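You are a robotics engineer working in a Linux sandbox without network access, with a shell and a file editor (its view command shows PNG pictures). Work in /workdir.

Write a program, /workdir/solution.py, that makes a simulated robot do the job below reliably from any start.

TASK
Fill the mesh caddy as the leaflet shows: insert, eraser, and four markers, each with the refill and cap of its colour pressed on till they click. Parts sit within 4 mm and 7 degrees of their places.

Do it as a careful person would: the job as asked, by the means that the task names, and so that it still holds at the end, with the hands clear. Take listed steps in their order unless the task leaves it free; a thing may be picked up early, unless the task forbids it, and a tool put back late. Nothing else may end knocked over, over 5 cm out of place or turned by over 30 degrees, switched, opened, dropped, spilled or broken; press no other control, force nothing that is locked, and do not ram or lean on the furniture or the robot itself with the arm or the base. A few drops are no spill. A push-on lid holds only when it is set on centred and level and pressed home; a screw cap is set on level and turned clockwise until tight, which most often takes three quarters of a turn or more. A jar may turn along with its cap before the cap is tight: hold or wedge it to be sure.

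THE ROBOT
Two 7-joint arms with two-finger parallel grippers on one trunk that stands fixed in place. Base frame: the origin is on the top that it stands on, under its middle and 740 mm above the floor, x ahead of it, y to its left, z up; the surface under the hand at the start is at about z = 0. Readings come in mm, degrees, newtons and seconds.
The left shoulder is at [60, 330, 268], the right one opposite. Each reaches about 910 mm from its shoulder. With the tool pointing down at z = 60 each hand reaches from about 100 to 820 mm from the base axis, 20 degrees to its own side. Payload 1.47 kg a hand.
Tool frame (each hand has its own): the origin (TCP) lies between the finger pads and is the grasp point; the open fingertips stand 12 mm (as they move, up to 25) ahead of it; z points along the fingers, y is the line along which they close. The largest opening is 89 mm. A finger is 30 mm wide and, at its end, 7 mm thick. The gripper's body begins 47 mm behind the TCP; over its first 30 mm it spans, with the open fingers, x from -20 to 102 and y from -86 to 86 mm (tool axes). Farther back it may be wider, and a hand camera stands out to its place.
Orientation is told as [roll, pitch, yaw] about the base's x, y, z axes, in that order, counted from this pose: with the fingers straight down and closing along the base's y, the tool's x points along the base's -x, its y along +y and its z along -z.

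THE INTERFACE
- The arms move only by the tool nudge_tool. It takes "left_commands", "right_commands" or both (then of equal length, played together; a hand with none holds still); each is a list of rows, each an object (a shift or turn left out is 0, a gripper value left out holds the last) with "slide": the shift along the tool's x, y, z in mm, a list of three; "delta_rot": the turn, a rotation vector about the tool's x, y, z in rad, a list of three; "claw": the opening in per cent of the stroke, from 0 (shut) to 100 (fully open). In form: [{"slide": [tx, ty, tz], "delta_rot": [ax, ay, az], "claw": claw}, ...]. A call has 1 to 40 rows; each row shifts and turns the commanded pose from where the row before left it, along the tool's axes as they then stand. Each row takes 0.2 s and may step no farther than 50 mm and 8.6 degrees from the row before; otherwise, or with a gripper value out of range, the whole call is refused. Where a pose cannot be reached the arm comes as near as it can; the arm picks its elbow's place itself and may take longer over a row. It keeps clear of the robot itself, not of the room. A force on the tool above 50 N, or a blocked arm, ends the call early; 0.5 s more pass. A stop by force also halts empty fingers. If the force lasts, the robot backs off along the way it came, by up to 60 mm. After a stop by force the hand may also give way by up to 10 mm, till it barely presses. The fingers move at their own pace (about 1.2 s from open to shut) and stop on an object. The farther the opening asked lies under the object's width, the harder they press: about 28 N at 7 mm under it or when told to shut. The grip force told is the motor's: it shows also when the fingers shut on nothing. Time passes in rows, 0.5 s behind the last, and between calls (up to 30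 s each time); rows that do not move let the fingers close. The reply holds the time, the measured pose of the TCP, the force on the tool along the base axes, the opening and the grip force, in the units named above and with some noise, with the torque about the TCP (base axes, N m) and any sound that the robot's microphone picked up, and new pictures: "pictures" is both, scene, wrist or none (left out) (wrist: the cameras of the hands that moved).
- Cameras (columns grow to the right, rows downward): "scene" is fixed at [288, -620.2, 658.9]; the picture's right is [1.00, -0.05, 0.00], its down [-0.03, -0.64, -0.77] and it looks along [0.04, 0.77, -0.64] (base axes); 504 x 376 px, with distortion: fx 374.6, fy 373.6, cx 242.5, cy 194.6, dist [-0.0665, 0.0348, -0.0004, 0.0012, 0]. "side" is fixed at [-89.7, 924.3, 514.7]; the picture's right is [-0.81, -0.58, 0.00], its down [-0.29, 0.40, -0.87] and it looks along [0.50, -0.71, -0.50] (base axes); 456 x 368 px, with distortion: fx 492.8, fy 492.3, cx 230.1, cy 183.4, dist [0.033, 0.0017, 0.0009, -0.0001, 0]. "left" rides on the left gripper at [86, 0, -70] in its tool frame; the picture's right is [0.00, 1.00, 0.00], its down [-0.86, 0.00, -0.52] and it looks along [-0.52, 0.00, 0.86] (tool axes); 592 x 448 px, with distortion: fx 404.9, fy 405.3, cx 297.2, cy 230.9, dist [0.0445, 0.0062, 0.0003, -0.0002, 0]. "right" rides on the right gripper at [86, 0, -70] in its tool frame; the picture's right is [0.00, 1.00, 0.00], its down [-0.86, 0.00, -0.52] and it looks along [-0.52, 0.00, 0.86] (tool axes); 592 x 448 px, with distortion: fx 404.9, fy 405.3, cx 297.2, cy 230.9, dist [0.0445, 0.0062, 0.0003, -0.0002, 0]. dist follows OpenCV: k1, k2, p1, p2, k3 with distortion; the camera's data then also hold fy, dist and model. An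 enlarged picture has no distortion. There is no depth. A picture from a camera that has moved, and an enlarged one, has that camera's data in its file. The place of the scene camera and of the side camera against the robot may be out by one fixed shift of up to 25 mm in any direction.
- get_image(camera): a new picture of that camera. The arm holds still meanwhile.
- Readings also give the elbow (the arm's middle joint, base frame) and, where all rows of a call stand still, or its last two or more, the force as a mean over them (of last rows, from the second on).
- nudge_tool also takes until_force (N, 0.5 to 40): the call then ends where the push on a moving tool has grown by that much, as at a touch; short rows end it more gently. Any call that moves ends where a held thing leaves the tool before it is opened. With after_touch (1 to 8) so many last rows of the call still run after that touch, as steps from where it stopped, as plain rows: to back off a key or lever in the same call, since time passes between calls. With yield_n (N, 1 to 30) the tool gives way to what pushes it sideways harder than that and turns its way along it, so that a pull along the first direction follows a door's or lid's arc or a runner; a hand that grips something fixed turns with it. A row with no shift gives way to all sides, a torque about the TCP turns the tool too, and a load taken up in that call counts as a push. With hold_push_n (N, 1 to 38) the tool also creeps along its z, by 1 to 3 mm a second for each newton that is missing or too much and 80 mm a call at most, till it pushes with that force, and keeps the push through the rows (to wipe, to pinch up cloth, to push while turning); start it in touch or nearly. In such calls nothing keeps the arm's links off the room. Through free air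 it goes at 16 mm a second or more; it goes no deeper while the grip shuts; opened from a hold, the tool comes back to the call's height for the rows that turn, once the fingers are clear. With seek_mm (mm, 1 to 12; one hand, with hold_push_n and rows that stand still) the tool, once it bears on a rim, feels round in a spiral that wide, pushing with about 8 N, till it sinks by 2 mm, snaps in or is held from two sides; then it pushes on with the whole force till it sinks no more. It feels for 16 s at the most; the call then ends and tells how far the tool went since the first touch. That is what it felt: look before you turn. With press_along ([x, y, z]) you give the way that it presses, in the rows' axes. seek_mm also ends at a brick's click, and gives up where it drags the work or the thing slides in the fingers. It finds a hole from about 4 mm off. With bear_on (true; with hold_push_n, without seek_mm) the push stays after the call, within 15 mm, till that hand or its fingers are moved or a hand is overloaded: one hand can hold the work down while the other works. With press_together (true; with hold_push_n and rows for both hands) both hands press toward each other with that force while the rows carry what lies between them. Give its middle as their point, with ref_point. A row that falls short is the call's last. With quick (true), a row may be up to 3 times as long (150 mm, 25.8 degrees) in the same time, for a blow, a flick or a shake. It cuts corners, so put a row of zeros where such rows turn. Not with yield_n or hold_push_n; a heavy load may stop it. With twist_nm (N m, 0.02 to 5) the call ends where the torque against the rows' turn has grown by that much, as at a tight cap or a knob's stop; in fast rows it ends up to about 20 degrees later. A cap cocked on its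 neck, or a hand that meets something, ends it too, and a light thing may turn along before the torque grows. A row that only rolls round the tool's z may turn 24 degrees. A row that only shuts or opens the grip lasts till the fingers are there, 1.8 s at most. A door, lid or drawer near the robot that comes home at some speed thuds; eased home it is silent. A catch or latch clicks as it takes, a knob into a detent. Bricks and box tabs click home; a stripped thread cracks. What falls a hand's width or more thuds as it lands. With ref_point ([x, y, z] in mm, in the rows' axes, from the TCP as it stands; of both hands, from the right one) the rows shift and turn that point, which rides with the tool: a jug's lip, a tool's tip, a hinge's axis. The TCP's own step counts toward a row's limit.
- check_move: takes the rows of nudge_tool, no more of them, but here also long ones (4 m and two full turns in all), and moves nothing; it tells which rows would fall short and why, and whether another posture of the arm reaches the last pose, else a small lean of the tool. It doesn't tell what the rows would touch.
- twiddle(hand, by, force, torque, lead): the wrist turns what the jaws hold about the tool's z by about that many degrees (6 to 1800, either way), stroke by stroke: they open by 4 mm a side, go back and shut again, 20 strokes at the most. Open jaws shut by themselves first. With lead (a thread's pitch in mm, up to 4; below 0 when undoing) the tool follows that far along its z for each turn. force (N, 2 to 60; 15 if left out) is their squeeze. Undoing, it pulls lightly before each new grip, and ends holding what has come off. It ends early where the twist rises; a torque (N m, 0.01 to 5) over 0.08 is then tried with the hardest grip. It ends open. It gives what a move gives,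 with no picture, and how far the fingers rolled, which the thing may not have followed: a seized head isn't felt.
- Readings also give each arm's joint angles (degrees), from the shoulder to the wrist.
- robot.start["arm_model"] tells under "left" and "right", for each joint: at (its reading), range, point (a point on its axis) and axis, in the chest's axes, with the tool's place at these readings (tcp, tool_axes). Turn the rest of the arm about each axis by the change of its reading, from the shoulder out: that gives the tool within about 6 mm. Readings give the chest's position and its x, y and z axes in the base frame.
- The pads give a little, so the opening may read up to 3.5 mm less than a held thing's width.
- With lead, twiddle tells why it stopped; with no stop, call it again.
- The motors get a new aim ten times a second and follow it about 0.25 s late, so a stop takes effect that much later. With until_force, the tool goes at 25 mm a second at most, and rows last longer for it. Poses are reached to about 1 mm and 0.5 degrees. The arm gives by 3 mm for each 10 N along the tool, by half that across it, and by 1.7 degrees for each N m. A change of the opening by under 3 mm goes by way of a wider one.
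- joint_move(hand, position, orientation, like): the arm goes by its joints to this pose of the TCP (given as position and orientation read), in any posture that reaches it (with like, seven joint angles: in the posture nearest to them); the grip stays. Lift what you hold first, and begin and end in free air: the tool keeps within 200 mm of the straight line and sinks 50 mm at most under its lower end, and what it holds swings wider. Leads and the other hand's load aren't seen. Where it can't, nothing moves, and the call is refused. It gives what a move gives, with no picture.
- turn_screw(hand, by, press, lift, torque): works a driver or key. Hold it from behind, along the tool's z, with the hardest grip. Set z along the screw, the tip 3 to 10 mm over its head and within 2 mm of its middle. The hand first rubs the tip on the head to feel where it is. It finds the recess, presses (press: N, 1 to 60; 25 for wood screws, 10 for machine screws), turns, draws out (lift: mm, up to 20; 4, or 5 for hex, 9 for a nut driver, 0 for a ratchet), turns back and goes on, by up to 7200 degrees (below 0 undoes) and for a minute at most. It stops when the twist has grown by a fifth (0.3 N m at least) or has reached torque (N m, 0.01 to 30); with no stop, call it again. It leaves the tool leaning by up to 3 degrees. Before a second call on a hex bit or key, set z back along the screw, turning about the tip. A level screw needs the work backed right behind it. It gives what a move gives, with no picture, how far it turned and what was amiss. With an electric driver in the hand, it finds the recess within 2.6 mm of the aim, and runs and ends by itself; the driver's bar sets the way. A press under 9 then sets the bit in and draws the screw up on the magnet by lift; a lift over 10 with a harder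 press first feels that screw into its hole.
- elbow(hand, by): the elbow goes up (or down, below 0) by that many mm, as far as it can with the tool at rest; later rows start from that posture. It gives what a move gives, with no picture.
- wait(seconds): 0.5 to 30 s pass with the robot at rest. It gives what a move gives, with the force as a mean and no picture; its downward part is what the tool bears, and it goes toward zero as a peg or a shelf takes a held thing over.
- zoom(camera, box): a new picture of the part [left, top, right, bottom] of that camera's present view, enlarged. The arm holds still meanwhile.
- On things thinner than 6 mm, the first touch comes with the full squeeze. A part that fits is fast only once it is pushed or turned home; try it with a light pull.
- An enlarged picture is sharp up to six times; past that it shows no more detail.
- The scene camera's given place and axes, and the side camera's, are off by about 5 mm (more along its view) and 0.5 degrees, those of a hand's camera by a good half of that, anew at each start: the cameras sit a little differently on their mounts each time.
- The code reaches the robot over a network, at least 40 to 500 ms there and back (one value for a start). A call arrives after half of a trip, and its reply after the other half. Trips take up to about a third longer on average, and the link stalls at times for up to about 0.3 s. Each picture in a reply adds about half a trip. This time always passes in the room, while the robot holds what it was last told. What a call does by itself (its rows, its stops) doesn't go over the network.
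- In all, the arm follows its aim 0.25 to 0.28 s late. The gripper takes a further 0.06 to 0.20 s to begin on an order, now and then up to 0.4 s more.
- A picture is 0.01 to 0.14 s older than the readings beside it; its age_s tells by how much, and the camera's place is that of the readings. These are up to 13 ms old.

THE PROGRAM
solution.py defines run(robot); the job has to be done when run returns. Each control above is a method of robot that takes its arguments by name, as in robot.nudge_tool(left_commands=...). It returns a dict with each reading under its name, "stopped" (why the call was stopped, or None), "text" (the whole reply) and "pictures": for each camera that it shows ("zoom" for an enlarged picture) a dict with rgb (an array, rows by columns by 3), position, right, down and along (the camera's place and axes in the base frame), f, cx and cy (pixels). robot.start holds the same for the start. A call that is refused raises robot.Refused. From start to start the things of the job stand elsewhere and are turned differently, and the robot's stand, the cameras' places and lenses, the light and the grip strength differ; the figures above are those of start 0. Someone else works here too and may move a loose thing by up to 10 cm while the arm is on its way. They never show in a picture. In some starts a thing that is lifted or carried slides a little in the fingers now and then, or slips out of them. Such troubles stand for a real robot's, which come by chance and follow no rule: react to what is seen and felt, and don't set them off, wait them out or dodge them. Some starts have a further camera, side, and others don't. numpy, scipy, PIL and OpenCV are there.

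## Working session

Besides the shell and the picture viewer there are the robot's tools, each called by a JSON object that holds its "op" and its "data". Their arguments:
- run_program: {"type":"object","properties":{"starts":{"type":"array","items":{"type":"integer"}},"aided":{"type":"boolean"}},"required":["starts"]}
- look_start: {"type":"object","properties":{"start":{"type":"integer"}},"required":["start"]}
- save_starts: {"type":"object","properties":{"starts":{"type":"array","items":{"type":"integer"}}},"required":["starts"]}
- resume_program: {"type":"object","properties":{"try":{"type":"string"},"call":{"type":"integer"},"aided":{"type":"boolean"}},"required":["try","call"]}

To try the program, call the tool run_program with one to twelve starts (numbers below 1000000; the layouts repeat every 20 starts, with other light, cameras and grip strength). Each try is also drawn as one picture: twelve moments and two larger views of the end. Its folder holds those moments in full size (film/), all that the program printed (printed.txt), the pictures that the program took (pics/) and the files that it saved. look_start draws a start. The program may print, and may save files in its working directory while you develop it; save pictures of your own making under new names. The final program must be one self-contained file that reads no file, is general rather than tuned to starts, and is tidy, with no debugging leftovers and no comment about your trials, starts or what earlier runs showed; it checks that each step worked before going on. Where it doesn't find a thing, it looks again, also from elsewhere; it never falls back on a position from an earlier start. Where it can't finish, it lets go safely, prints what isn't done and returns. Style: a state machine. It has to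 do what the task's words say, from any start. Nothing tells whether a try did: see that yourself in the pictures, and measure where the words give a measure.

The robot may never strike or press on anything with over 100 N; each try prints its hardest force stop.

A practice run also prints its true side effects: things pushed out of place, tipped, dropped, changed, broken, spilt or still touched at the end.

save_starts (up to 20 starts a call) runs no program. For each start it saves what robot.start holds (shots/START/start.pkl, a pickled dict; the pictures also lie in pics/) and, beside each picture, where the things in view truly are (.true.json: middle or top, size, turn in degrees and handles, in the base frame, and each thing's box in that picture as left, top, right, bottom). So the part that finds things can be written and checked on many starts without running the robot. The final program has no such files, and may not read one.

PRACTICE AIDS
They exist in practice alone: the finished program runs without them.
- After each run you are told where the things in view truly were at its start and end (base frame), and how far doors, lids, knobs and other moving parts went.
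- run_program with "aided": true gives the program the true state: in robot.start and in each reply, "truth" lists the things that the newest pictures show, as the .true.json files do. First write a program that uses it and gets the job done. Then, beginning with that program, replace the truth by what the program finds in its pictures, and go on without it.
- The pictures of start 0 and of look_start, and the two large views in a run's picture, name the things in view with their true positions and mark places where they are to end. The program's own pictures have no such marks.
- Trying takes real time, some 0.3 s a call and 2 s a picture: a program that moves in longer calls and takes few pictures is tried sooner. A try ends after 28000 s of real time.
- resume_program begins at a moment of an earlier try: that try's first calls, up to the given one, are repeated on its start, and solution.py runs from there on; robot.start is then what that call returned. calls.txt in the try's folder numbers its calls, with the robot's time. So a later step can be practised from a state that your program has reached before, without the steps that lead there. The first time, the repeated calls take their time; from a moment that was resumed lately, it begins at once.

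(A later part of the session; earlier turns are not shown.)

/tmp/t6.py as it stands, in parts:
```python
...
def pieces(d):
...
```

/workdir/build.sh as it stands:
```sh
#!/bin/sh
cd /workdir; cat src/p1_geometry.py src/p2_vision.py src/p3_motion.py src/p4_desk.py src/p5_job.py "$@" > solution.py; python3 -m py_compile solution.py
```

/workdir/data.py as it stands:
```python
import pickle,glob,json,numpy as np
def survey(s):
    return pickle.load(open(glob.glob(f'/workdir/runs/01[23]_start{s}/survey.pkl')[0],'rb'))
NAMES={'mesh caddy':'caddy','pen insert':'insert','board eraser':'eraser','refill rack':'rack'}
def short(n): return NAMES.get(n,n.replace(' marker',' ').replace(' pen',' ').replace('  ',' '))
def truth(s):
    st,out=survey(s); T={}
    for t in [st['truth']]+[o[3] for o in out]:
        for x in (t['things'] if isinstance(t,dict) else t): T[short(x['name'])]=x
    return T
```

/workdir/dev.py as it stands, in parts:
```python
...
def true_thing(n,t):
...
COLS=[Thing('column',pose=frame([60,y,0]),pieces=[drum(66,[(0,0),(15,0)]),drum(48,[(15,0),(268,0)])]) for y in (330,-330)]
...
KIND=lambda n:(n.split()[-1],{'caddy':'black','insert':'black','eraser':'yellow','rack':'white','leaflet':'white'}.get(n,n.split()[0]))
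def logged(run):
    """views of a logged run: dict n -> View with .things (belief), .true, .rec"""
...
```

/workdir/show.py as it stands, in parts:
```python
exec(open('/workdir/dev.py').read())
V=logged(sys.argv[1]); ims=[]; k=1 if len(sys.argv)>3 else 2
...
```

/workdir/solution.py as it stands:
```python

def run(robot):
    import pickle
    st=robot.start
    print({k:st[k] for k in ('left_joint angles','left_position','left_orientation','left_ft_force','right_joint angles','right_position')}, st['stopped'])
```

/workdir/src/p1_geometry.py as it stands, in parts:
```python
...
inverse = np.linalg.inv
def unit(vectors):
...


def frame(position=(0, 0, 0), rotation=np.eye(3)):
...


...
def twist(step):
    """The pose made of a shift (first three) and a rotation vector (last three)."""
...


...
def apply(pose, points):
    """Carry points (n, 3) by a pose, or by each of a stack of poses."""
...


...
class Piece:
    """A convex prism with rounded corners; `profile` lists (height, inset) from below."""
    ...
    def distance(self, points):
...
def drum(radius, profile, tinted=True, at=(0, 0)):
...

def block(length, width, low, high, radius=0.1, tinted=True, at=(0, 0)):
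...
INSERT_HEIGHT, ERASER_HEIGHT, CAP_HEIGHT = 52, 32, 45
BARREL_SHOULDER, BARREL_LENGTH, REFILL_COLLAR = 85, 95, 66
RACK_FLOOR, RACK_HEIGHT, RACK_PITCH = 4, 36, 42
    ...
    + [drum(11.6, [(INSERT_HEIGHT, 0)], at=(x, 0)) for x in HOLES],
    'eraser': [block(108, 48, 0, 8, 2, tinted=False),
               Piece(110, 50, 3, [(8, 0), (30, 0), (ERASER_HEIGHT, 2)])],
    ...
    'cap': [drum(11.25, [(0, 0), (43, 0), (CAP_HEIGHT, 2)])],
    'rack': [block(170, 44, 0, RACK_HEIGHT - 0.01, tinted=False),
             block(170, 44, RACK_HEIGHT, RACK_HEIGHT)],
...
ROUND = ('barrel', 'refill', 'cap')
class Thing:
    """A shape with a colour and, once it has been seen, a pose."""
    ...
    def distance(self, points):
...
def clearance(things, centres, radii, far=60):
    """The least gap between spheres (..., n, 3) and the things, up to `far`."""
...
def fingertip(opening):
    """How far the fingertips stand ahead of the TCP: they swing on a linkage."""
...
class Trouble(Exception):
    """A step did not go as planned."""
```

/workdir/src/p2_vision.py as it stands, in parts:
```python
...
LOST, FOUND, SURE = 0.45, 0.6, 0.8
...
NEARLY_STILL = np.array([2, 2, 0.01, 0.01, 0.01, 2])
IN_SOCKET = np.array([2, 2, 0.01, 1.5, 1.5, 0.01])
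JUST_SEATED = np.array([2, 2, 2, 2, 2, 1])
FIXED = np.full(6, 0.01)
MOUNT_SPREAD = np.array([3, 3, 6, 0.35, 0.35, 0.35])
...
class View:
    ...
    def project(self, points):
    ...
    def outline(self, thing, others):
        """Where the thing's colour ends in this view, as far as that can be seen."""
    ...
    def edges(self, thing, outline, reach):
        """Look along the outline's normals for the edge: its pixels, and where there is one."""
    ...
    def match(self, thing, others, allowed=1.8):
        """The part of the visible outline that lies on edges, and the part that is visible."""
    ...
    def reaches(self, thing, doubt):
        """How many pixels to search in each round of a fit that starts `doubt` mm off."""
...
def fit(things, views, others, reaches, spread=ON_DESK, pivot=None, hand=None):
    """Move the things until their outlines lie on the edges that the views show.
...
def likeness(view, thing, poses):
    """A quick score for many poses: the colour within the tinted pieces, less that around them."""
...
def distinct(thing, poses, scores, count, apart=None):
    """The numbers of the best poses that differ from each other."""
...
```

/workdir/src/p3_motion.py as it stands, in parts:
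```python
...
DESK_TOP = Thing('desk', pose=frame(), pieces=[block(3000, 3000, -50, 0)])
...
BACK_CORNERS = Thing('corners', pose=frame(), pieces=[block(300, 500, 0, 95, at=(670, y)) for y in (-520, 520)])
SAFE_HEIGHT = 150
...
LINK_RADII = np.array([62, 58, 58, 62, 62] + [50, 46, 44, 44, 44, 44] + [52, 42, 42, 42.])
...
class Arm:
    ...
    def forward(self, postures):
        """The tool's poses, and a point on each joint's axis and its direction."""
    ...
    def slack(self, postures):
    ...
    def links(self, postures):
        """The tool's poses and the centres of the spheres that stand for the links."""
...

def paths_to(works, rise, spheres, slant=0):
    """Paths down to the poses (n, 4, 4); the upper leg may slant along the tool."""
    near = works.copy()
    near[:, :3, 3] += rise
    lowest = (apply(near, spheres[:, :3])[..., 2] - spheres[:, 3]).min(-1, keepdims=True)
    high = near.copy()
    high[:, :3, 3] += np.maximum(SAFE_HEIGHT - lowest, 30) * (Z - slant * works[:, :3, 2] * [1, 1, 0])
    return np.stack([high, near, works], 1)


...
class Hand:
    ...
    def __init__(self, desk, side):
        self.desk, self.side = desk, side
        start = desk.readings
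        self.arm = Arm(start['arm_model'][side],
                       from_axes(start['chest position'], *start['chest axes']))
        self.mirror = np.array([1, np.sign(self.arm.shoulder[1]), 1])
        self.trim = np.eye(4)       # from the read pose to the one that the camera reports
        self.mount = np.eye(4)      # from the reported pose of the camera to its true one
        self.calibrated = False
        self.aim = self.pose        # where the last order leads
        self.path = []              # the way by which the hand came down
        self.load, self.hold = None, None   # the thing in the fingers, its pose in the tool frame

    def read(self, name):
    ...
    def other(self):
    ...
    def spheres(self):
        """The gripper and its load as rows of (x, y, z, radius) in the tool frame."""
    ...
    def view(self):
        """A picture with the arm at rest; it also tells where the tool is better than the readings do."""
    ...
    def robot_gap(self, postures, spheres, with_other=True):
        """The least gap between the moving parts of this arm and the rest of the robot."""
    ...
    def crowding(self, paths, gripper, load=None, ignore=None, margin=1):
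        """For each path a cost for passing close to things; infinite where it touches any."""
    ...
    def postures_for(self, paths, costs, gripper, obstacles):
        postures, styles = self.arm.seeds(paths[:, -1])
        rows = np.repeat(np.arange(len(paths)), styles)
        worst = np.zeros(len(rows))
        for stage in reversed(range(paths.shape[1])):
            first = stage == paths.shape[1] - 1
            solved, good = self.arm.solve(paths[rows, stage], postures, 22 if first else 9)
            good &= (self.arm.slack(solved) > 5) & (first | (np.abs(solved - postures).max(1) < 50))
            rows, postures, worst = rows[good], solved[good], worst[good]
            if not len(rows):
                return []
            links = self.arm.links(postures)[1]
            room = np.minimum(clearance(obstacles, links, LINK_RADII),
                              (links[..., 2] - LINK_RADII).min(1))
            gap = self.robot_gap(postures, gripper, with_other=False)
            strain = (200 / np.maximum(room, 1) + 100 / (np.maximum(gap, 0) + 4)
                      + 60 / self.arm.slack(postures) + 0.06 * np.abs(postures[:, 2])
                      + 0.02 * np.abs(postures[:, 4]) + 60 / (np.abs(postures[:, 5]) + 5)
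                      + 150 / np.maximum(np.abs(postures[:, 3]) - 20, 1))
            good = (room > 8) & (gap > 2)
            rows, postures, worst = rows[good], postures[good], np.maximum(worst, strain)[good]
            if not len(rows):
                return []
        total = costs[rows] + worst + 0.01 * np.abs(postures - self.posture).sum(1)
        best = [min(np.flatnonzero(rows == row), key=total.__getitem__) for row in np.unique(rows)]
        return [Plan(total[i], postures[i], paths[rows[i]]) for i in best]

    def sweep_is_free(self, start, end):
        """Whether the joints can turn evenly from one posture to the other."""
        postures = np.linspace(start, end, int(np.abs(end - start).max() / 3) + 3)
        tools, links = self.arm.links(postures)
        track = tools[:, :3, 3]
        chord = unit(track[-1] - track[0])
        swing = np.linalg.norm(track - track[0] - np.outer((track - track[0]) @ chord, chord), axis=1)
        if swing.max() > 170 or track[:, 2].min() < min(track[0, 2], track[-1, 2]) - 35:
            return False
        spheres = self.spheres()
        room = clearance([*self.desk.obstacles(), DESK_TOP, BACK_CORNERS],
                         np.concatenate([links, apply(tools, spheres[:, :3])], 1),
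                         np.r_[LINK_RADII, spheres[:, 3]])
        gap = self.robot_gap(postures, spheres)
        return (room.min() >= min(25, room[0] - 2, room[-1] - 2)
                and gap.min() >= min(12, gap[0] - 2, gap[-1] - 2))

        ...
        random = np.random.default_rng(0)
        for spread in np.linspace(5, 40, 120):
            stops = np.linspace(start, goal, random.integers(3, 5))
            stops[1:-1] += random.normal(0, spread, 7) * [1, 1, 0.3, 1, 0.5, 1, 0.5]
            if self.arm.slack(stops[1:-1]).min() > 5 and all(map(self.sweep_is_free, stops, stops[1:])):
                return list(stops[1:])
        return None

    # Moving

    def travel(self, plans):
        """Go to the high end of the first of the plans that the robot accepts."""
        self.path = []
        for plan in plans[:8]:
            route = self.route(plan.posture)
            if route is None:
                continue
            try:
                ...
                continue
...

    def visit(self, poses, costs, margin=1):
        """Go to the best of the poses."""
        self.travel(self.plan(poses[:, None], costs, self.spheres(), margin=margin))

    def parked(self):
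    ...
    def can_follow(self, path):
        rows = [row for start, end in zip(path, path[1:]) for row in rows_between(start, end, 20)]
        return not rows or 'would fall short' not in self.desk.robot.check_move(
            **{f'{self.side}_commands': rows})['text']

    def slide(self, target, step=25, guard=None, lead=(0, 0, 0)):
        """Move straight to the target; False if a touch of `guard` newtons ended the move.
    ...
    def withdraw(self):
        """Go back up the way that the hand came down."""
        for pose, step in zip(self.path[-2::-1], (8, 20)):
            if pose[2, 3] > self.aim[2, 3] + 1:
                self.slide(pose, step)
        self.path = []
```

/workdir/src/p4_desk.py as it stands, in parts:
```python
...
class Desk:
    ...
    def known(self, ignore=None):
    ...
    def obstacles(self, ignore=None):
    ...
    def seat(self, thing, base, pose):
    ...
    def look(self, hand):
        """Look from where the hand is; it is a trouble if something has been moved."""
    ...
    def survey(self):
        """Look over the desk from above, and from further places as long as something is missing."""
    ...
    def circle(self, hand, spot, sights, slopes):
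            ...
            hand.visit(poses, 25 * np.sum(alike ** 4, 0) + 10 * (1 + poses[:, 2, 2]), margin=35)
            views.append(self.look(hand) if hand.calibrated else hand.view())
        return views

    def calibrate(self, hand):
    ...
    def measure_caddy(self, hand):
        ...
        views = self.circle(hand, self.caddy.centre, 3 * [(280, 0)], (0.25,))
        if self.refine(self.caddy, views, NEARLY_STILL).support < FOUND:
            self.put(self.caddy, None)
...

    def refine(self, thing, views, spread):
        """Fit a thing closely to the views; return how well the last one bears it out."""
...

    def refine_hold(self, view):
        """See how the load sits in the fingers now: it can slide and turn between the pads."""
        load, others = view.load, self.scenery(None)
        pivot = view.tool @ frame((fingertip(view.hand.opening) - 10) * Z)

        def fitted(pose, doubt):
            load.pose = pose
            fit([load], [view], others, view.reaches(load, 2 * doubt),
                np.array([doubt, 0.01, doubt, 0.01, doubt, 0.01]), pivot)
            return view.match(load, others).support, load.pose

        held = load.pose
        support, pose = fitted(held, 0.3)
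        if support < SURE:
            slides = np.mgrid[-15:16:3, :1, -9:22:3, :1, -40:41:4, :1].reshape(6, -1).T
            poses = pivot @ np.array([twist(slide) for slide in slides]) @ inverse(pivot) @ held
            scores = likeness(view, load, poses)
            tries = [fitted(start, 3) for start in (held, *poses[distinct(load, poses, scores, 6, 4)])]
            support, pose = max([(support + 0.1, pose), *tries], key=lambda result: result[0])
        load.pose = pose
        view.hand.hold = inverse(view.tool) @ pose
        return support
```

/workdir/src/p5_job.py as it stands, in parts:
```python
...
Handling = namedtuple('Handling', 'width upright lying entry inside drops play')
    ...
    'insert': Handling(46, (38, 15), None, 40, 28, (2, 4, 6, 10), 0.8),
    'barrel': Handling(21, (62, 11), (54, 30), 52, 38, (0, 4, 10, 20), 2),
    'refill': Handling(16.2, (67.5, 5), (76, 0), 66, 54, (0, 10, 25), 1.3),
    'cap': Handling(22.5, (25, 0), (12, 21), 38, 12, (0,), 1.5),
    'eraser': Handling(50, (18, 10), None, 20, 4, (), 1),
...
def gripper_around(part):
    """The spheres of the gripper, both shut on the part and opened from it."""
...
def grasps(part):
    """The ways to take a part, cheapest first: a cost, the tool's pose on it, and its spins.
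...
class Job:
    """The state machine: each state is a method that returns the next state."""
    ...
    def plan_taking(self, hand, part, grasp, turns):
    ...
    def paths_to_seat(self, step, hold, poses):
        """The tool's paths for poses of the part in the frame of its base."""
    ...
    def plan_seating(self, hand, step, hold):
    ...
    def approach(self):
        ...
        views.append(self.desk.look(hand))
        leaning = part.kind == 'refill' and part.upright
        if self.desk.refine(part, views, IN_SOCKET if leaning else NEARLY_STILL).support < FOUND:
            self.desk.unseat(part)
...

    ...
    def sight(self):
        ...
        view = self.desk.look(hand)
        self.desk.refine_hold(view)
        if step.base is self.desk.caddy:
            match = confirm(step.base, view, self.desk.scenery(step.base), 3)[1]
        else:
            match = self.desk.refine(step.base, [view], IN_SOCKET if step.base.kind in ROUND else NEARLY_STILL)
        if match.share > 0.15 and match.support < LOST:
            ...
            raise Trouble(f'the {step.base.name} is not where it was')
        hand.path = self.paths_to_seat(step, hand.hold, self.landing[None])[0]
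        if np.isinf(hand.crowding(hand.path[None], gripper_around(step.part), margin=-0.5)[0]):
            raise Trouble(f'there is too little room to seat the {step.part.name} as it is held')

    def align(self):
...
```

View /workdir/v/a.png

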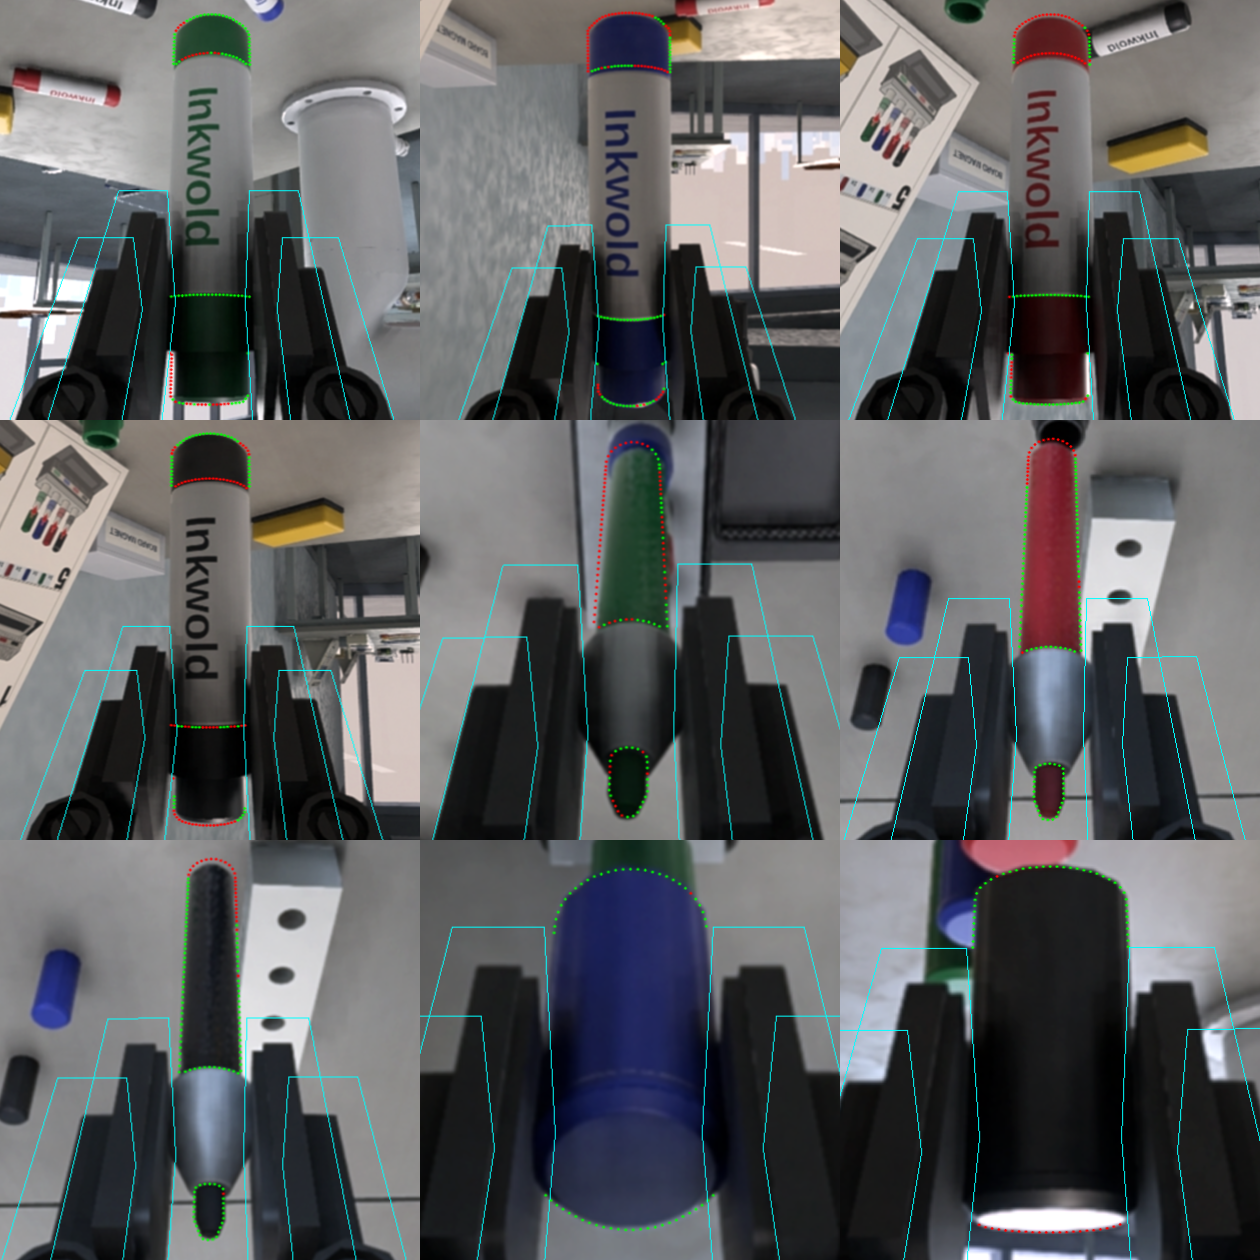

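```bash
cd /workdir && cat > dims.py <<'E'
exec(open('/workdir/dev.py').read())
from scipy.optimize import least_squares
from scipy.sparse import lil_matrix
kind=sys.argv[1]
MOD={'barrel':(dict(r=10.5,ch=2,l0=13,l1=73,sh=85,rn=8.6,L=95,cn=.8),lambda d:[drum(d['r'],[(0,d['ch']),(.3*d['ch'],.3*d['ch']),(d['ch'],0),(d['l0'],0)]),drum(d['r'],[(d['l0'],0),(d['l1'],0)],False),drum(d['r'],[(d['l1'],0),(d['sh'],0)]),drum(d['rn'],[(d['sh'],0),(d['L']-d['cn'],0),(d['L'],d['cn'])])]),
 'refill':(dict(r=6.1,ch=1,c0=66,rc=8.1,c1=76,c2=86,r2=3.8,rn=2.5,n1=91,L=94,i=1.2),lambda d:[drum(d['r'],[(0,d['ch']),(d['ch'],0),(d['c0'],0)]),drum(d['rc'],[(d['c0'],0),(d['c1'],0),(d['c2'],d['rc']-d['r2'])],False),drum(d['rn'],[(d['c2'],0),(d['n1'],0),(d['L'],d['i'])])]),
 'cap':(dict(r=11.25,H=45,ch=2),lambda d:[drum(d['r'],[(0,0),(d['H']-d['ch'],0),(d['H']-.3*d['ch'],.3*d['ch']),(d['H'],d['ch'])])]),
 'eraser':(dict(L=110,W=50,r=3,f=8,H=32,ch=2),lambda d:[block(d['L']-2,d['W']-2,0,d['f'],2,False),Piece(d['L'],d['W'],d['r'],[(d['f'],0),(d['H']-d['ch'],0),(d['H']-.3*d['ch'],.3*d['ch']),(d['H'],d['ch'])])])}
D0,mk=MOD[kind]; keys=list(D0); d0=np.array(list(D0.values()),float)
groups=[]  # (name, pose, free dof, sigma, views)
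for run in sys.argv[2:]:
    V=logged(run)
    for name in {n for v in V.values() for n in v.things if n.endswith(kind)}:
        held=[n for n,v in V.items() if v.load and v.load.name==name]
        first=held[0] if held else 999
        vs=[v for n,v in V.items() if n<first and v.hand.calibrated and name in v.things and np.linalg.norm(v.things[name].centre-v.pose[:3,3])<330 and v.match(v.things[name],[t for k,t in v.things.items() if k!=name],4).share>.4]
        if vs: groups.append((name,vs[-1].things[name].pose,np.array([3,3,.01,.01,.01,3]),vs))
        if held: v=V[held[0]]; groups.append((name,v.load.pose,np.array([.6,.6,.6,.5,.5,.5]),[v])); v.load=None
def sd(view,th,pc,px):
    P=view.project(apply(th.pose,pc.vertices)); H=P[cv2.convexHull(P.astype(np.float32),returnPoints=False)[:,0]]
    t=unit(np.roll(H,-1,0)-H); n=t[:,::-1]*[1,-1]
    return (np.einsum('pkj,kj->pk',px[:,None]-H[None],n)).max(1)
def build(x,i):
    name,pose,sg,vs=groups[i]; c=frame(apply(pose,np.array([[0,0,45 if kind in('barrel','refill') else 20.]]))[0])
    return Thing(*KIND(name),c@twist(x[len(keys)+6*i:][:6]*sg)@inverse(c)@pose,mk(dict(zip(keys,x))))
x=np.r_[d0,np.zeros(6*len(groups))]
for it in range(3):
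    obs=[]
    for i,(name,_,_,vs) in enumerate(groups):
        th=build(x,i)
        for v in vs:
            ol=v.outline(th,[t for k,t in v.things.items() if k!=name]+MAST+COLS)
            if len(ol.points)<10: continue
            px,f=v.edges(th,ol,6 if it<1 else 3); dist=np.array([np.abs(p.distance(ol.points))+(0 if True else 0)+1e3*(p.tinted!=(ol.signs>0)) for p in th.pieces]); own=dist.argmin(0)
            for j in set(own):
                m=f&(own==j)
                if m.any(): obs.append((i,v,j,px[m]))
    def res(x):
        T=[build(x,i) for i in range(len(groups))]
        return np.r_[np.concatenate([sd(v,T[i],T[i].pieces[j],px) for i,v,j,px in obs]),(x[:len(keys)]-d0)*.5,x[len(keys):]*2]
    N=sum(len(o[3]) for o in obs); S=lil_matrix((N+len(x),len(x))); k=0
    for i,v,j,px in obs: S[k:k+len(px),:len(keys)]=1; S[k:k+len(px),len(keys)+6*i:len(keys)+6*i+6]=1; k+=len(px)
    for j in range(len(x)): S[N+j,j]=1
    r=least_squares(res,x,loss='soft_l1',f_scale=.4,jac_sparsity=S,max_nfev=14); x=r.x
    print(kind,len(groups),len(obs),dict(zip(keys,x.round(2).tolist())),np.median(np.abs(r.fun[:N])).round(2),flush=True)
E
export OMP_NUM_THREADS=1; (for k in barrel cap; do python3 dims.py $k 015_start0 015_start3; done > /tmp/d1.txt 2>&1 & for k in refill eraser; do python3 dims.py $k 015_start0 015_start3; done > /tmp/d2.txt 2>&1; wait); cat /tmp/d1.txt /tmp/d2.txt
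```

```text
barrel 16 170 {'r': 10.26, 'ch': 4.43, 'l0': 14.3, 'l1': 73.34, 'sh': 85.42, 'rn': 8.51, 'L': 95.32, 'cn': 0.72} 0.4
barrel 16 170 {'r': 10.26, 'ch': 4.43, 'l0': 14.29, 'l1': 73.33, 'sh': 85.37, 'rn': 8.5, 'L': 95.28, 'cn': 0.61} 0.34
barrel 16 169 {'r': 10.25, 'ch': 4.34, 'l0': 14.24, 'l1': 73.26, 'sh': 85.3, 'rn': 8.5, 'L': 95.21, 'cn': 0.6} 0.34
cap 10 91 {'r': 11.1, 'H': 44.17, 'ch': 1.18} 0.41
cap 10 91 {'r': 11.1, 'H': 44.03, 'ch': 0.97} 0.38
cap 10 91 {'r': 11.1, 'H': 43.99, 'ch': 0.92} 0.38
refill 12 113 {'r': 5.9, 'ch': 1.76, 'c0': 66.18, 'rc': 8.38, 'c1': 76.0, 'c2': 85.72, 'r2': 3.24, 'rn': 2.51, 'n1': 90.87, 'L': 93.47, 'i': 0.99} 0.38
refill 12 113 {'r': 5.89, 'ch': 1.79, 'c0': 66.2, 'rc': 8.4, 'c1': 76.0, 'c2': 85.72, 'r2': 3.0, 'rn': 2.5, 'n1': 90.91, 'L': 93.5, 'i': 1.02} 0.34
refill 12 113 {'r': 5.9, 'ch': 1.81, 'c0': 66.19, 'rc': 8.39, 'c1': 76.0, 'c2': 85.71, 'r2': 2.9, 'rn': 2.5, 'n1': 90.94, 'L': 93.51, 'i': 1.03} 0.34
eraser 3 4 {'L': 110.14, 'W': 49.89, 'r': 3.74, 'f': 9.94, 'H': 31.28, 'ch': 2.92} 0.15
eraser 3 4 {'L': 110.07, 'W': 49.82, 'r': 3.65, 'f': 9.9, 'H': 31.11, 'ch': 2.52} 0.1
eraser 3 4 {'L': 110.06, 'W': 49.82, 'r': 3.63, 'f': 9.9, 'H': 31.11, 'ch': 2.52} 0.1
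```

```bash
cd /workdir && python3 - <<'E'
p='src/p1_geometry.py'; s=open(p).read()
s=s.replace("BARREL_SHOULDER, BARREL_LENGTH, REFILL_COLLAR = 85, 95, 66","BARREL_SHOULDER, BARREL_LENGTH, REFILL_COLLAR = 85.3, 95.2, 66.2")
a=s.index("    'eraser': [block"); b=s.index("    'rack': [")
s=s[:a]+"""    'eraser': [block(108, 48, 0, 9.9, 2, tinted=False),
               Piece(110, 50, 3.6, [(9.9, 0), (28.6, 0), (30.4, 0.8), (31.2, 2.5), (ERASER_HEIGHT, 8)])],
    'barrel': [drum(10.25, [(0, 4.3), (1.3, 1.3), (4.3, 0), (14.2, 0)]),
               drum(10.25, [(14.2, 0), (73.3, 0)], tinted=False),
               drum(10.25, [(73.3, 0), (BARREL_SHOULDER, 0)]),
               drum(8.5, [(BARREL_SHOULDER, 0), (94.6, 0), (BARREL_LENGTH, 0.6)])],
    'refill': [drum(5.9, [(0, 1.8), (1.8, 0), (REFILL_COLLAR, 0)]),
               drum(8.3, [(REFILL_COLLAR, 0), (76, 0), (85.7, 5.3)], tinted=False),
               drum(2.5, [(85.7, 0), (91, 0), (93.5, 1)])],
    'cap': [drum(11.1, [(0, 0), (43, 0), (44, 1), (CAP_HEIGHT, 5)])],
"""+s[b:]
open(p,'w').write(s)

p='src/p2_vision.py'; s=open(p).read()
s=s.replace("IN_SOCKET = np.array([2, 2, 0.01, 1.5, 1.5, 0.01])\n","")
open(p,'w').write(s)

p='src/p3_motion.py'; s=open(p).read()
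a=s.index("    def sweep_is_free("); b=s.index("    # Moving")
s=s[:a]+'''    def room(self, postures):
        """For each posture the gaps to the things and to the robot, less those wanted in a sweep."""
        (tools, links), spheres = self.arm.links(postures), self.spheres()
        to_things = clearance([*self.desk.obstacles(), DESK_TOP, BACK_CORNERS],
                              np.concatenate([links, apply(tools, spheres[:, :3])], 1),
                              np.r_[LINK_RADII, spheres[:, 3]])
        return np.c_[to_things - 30, self.robot_gap(postures, spheres) - 12]

    def sweep_is_free(self, start, end, least):
        """Whether the joints can turn evenly from one posture to the other."""
        postures = np.linspace(start, end, int(np.abs(end - start).max() / 3) + 3)
        track = self.arm.forward(postures)[0][:, :3, 3]
        chord = unit(track[-1] - track[0])
        swing = np.linalg.norm(track - track[0] - np.outer((track - track[0]) @ chord, chord), axis=1)
        return (swing.max() < 170 and track[:, 2].min() > min(track[0, 2], track[-1, 2]) - 35
                and np.all(self.room(postures) >= least))

    def route(self, goal):
        """Postures that lead to the goal by free sweeps, or None."""
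        start, random = self.posture, np.random.default_rng(0)
        least = np.minimum(self.room(np.array([start, goal])).min(0) - 2, 0)
        if self.sweep_is_free(start, goal, least):
            return [goal]
        for spread in np.linspace(5, 40, 120):
            stops = np.linspace(start, goal, random.integers(3, 5))
            stops[1:-1] += random.normal(0, spread, 7) * [1, 1, 0.3, 1, 0.5, 1, 0.5]
            if (self.arm.slack(stops[1:-1]).min() > 5 and self.room(stops[1:-1]).min() > 0
                    and all(self.sweep_is_free(*leg, least) for leg in zip(stops, stops[1:]))):
                return list(stops[1:])
        return None

'''+s[b:]
s=s.replace('''        self.path = []
        for plan in plans[:8]:''','''        for plan in plans[:8]:''')
s=s.replace('''        """Go to the best of the poses."""
        self.travel(self.plan(poses[:, None], costs, self.spheres(), margin=margin))
''','''        """Go to the best of the poses; to a low one from above."""
        self.withdraw()
        self.travel(self.plan(paths_to(poses, 0, self.spheres(), climb=0)[:, :2], costs, self.spheres(), margin=margin))
        if self.path[0][2, 3] > self.path[1][2, 3] + 1:
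            self.slide(self.path[1])
''')
s=s.replace("def paths_to(works, rise, spheres, slant=0):","def paths_to(works, rise, spheres, slant=0, climb=30):")
s=s.replace("np.maximum(SAFE_HEIGHT - lowest, 30)","np.maximum(SAFE_HEIGHT - lowest, climb)")
s=s.replace('''        for pose, step in zip(self.path[-2::-1], (8, 20)):
            if pose[2, 3] > self.aim[2, 3] + 1:
                self.slide(pose, step)
        self.path = []
''','''        path, self.path = self.path, []
        for pose, step in reversed(list(zip(path, (20, 8)))):
            if pose[2, 3] > self.aim[2, 3] + 1:
                self.slide(pose, step)
''')
s=s.replace('''        return not rows or 'would fall short' not in self.desk.robot.check_move(
            **{f'{self.side}_commands': rows})['text']
''','''        return len(rows) == 1 or 'would fall short' not in self.desk.robot.check_move(
            **{f'{self.side}_commands': rows})['text']
''')
s=s.replace("""        for stage in reversed(range(paths.shape[1])):""","""        for stage in reversed(range(paths.shape[1])):""")
open(p,'w').write(s)

p='src/p4_desk.py'; s=open(p).read()
s=s.replace("""            views.append(self.look(hand) if hand.calibrated else hand.view())
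""","""            views.append(self.look(hand) if hand.calibrated else hand.view())
        hand.withdraw()
""")
a=s.index("    def refine_hold(")
s=s[:a]+'''    def refine_hold(self, view):
        """See how the load sits in the fingers now; return how far it has slid or swung, in mm."""
        load, held, others = view.load, view.load.pose, self.scenery(None)
        pivot = view.tool @ frame((fingertip(view.hand.opening) - 10) * Z)

        def fitted(pose, spread):
            load.pose = pose
            fit([load], [view], others, view.reaches(load, 4), spread, pivot)
            return view.match(load, others, 3).support, load.pose

        def change(pose):
            return np.linalg.norm(apply(pose - held, load.vertices), axis=1).max()

        support, pose = fitted(held, GRIPPED)
        if support < FOUND or change(pose) > 2:
            slides = np.mgrid[-15:16:3, :1, -9:22:3, :1, -40:41:4, :1].reshape(6, -1).T
            poses = pivot @ np.array([twist(slide) for slide in slides]) @ inverse(pivot) @ held
            starts = [held, *poses[distinct(load, poses, likeness(view, load, poses), 6, 4)]]
            tries = [(support, pose), *(fitted(start, SLIDING) for start in starts)]
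            support, pose = max(tries, key=lambda result: result[0] - 0.01 * change(result[1]))
        load.pose = pose if support > LOST else held
        view.hand.hold = inverse(view.tool) @ load.pose
        return change(load.pose)
'''
open(p,'w').write(s)
p='src/p2_vision.py'; s=open(p).read()
s=s.replace("FIXED = np.full","GRIPPED = np.array([0.15, 0.15, 0.15, 0.15, 0.15, 0.01])\nSLIDING = np.array([3, 0.3, 3, 0.3, 3, 0.01])\nFIXED = np.full")
open(p,'w').write(s)

p='src/p5_job.py'; s=open(p).read()
s=s.replace("Handling(21, (62, 11)","Handling(20.5, (62, 11)").replace("Handling(16.2, (67.5, 5)","Handling(16.4, (67.7, 5)").replace("Handling(22.5, (25, 0)","Handling(22.2, (25, 0)")
s=s.replace("""        leaning = part.kind == 'refill' and part.upright
        if self.desk.refine(part, views, IN_SOCKET if leaning else NEARLY_STILL).support < FOUND:""","""        if self.desk.refine(part, views, NEARLY_STILL).support < FOUND:""")
s=s.replace("IN_SOCKET if step.base.kind in ROUND else NEARLY_STILL","NEARLY_STILL")
s=s.replace("""        self.desk.refine_hold(view)
""","""        if self.desk.refine_hold(view) > 4:
            raise Trouble(f'the {step.part.name} has slid in the fingers')
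""")
s=s.replace("""        hand.path = self.paths_to_seat(step, hand.hold, self.landing[None])[0]
        if np.isinf(hand.crowding(hand.path[None], gripper_around(step.part), margin=-0.5)[0]):
            raise Trouble(f'there is too little room to seat the {step.part.name} as it is held')
""","""        paths = self.paths_to_seat(step, hand.hold, self.landing[None])
        if np.isinf(hand.crowding(paths, gripper_around(step.part), margin=-1)[0]):
            raise Trouble(f'there is too little room to seat the {step.part.name} as it is held')
        hand.path = paths[0]
""")
open(p,'w').write(s)
E
cat > /tmp/t10.py <<'E'
exec(open('/workdir/dev.py').read())
class FR: pass
st,out=survey(1); T=truth(1); r=FR(); r.start=st; job=Job(r); d=job.desk
for t in d.things: t.pose=true_thing(t.name,T[t.name]).pose
print(d.leaflet.pose[:3,3],d.rack.centre)
for step in job.stages[0]+job.stages[1][:2]: d.seat(step.part,step.base,step.seat)
step=job.stages[1][3]
for h in d.hands:
    for cost,g,turns in grasps(step.part):
        a=job.plan_taking(h,step.part,g,turns); b=job.plan_seating(h,step,inverse(g))
        W=(step.part.pose@turns@g); S=gripper_around(step.part)
        print(h.side,cost,len(a),len(b),[(t.name,clearance([t],apply(W,S[:,:3]),S[:,3]).round(1)[0]) for t in d.known(step.part) if clearance([t],apply(W,S[:,:3]),S[:,3])[0]<8])
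E
python3 /tmp/t10.py
cat > /tmp/t11.py <<'E'
exec(open('/workdir/dev.py').read())
class D(Desk):
    def __init__(s,v): s.v=v
    def scenery(s,t): return list(s.v.things.values())
for run in sys.argv[1:]:
    V=logged(run); hold={}; 
    for n,v in V.items():
        if not v.load: continue
        name=v.load.name; v.hand.hold=hold.get(name,v.hand.hold); v.load.pose=v.tool@v.hand.hold; h0=v.hand.hold
        c=D(v).refine_hold(v); hold[name]=v.hand.hold
        print(n,name[:9],round(c,1),(apply(v.hand.hold,np.zeros((1,3)))-apply(h0,np.zeros((1,3))))[0].round(1),round(v.match(v.load,list(v.things.values()),3).support,2),end=' | ' if n+1 in V and V[n+1].load else '\n')
E
python3 /tmp/t11.py 015_start0 015_start3
```

```text
[487.6322499  -31.05041978   6.        ] [ 256. -253.   18.]
left 0 0 38 [('leaflet', np.float64(-24.9))]
left 1 0 37 [('leaflet', np.float64(-24.0))]
left 2 0 40 [('leaflet', np.float64(-44.6))]
left 3 0 38 [('leaflet', np.float64(-8.1))]
left 6 2 0 []
left 10 2 0 []
left 16 0 5 [('leaflet', np.float64(-9.2))]
left 16 0 26 [('leaflet', np.float64(-28.0))]
right 0 0 38 [('leaflet', np.float64(-24.9))]
right 1 0 34 [('leaflet', np.float64(-24.0))]
right 2 0 40 [('leaflet', np.float64(-44.6))]
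right 3 0 29 [('leaflet', np.float64(-8.1))]
right 6 2 0 []
right 10 2 0 []
right 16 0 18 [('leaflet', np.float64(-9.2))]
right 16 0 22 [('leaflet', np.float64(-28.0))]
18 insert 0.2 [-0.   0.  -0.1] 1.0 | 19 insert 0.0 [ 0.  0. -0.] 1.0 | 20 insert 0.0 [ 0.  0. -0.] 1.0
34 green bar 0.6 [0.5 0.1 0.2] 0.85 | 35 green bar 0.1 [0.1 0.  0.1] 0.83 | 36 green bar 0.1 [ 0.1 -0.  -0. ] 0.82
40 blue barr 0.2 [ 0.1  0.1 -0.1] 0.95 | 41 blue barr 0.1 [ 0.1 -0.  -0.1] 0.96 | 42 blue barr 0.2 [ 0.1 -0.1 -0.1] 0.96
46 red barre 0.2 [ 0.  -0.   0.2] 0.97 | 47 red barre 0.2 [-0.1 -0.1  0.1] 0.9 | 48 red barre 0.0 [ 0. -0.  0.] 0.91
52 black bar 0.5 [ 0.5 -0.1  0.2] 0.95 | 53 black bar 0.2 [0.1 0.  0.1] 0.96 | 54 black bar 0.1 [-0.1  0.1  0.1] 0.96
58 green ref 0.5 [-0.1  0.5 -0.1] 0.77 | 59 green ref 0.4 [-0.2  0.3 -0.1] 0.85
18 insert 0.2 [0.1 0.  0.2] 0.82 | 19 insert 0.1 [0.  0.  0.1] 0.82 | 20 insert 0.1 [0. 0. 0.] 0.8
30 black bar 0.9 [0.8 0.2 0.3] 0.95 | 31 black bar 0.3 [0.2 0.  0.2] 0.98 | 32 black bar 0.1 [0.  0.1 0. ] 0.98
36 red barre 0.4 [ 0.2 -0.1  0.3] 0.91 | 37 red barre 0.2 [-0.   0.1  0.2] 0.91 | 38 red barre 0.1 [-0.1 -0.1  0.1] 1.0
42 blue barr 0.3 [0.2 0.  0.2] 0.67 | 43 blue barr 0.1 [0.1 0.1 0.1] 0.68 | 44 blue barr 0.1 [ 0. -0.  0.] 0.64
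48 green bar 0.3 [ 0.2 -0.1  0.2] 0.88 | 49 green bar 0.2 [-0.1  0.   0. ] 0.84 | 50 green bar 0.1 [-0.1  0.1  0. ] 0.82
54 green ref 0.6 [-0.   0.6 -0.1] 0.96 | 55 green ref 0.2 [-0.   0.2 -0. ] 0.95 | 56 green ref 0.3 [-0.1 -0.2 -0.1] 0.95
60 blue refi 0.1 [0.  0.1 0. ] 0.99 | 61 blue refi 0.0 [-0. -0.  0.] 0.99 | 62 blue refi 0.1 [ 0.   0.1 -0. ] 0.99
66 red refil 0.1 [-0.1  0.1 -0. ] 0.98 | 67 red refil 0.1 [-0.1  0.1  0. ] 0.98 | 68 red refil 0.1 [-0.   0.1 -0. ] 0.99
72 black ref 0.1 [-0.  -0.1 -0. ] 0.98 | 73 black ref 0.1 [-0. -0. -0.] 0.97 | 74 black ref 0.1 [ 0.  -0.1 -0. ] 0.98
78 green cap 0.2 [0.2 0.  0.1] 0.99 | 79 green cap 0.1 [ 0.1 -0.  -0. ] 0.98 | 80 green cap 0.1 [ 0.1 -0.1 -0. ] 0.92
84 blue cap 0.1 [ 0.1 -0.   0. ] 0.98 | 85 blue cap 0.1 [ 0.1 -0.  -0. ] 0.98 | 86 blue cap 0.1 [ 0.  0. -0.] 0.95
90 red cap 0.1 [ 0.  -0.1 -0. ] 0.69 | 91 red cap 0.1 [ 0.  -0.1 -0. ] 0.63 | 92 red cap 0.0 [-0. -0. -0.] 0.63
96 black cap 0.2 [0.2 0.1 0.1] 0.71 | 97 black cap 0.1 [ 0.  0. -0.] 0.72 | 98 black cap 0.1 [0. 0. 0.] 0.71
105 eraser 0.5 [0.5 0.1 0.1] 0.98 | 106 eraser 0.2 [ 0.2 -0.  -0. ] 0.99 | 107 eraser 0.0 [ 0.  0. -0.] 0.97
```

```bash
cd /workdir && ls && cat build.sh && wc -l src/*.py
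```

```text
__pycache__
build.sh
cal1.py
cal_right0.npy
data.py
dev.py
dims.py
dry.py
explore_base.py
kin0.py
lib0.py
m1.py
m2.py
mont.py
mounts.pkl
pics
probe_base.py
rect.py
runs
shots
show.py
solution.py
src
start0
summ.py
v
#!/bin/sh
cd /workdir; cat src/p1_geometry.py src/p2_vision.py src/p3_motion.py src/p4_desk.py src/p5_job.py "$@" > solution.py; python3 -m py_compile solution.py
  247 src/p1_geometry.py
  355 src/p2_vision.py
  367 src/p3_motion.py
  225 src/p4_desk.py
  388 src/p5_job.py
   26 src/x_collect.py
   67 src/x_log.py
 1675 total
```

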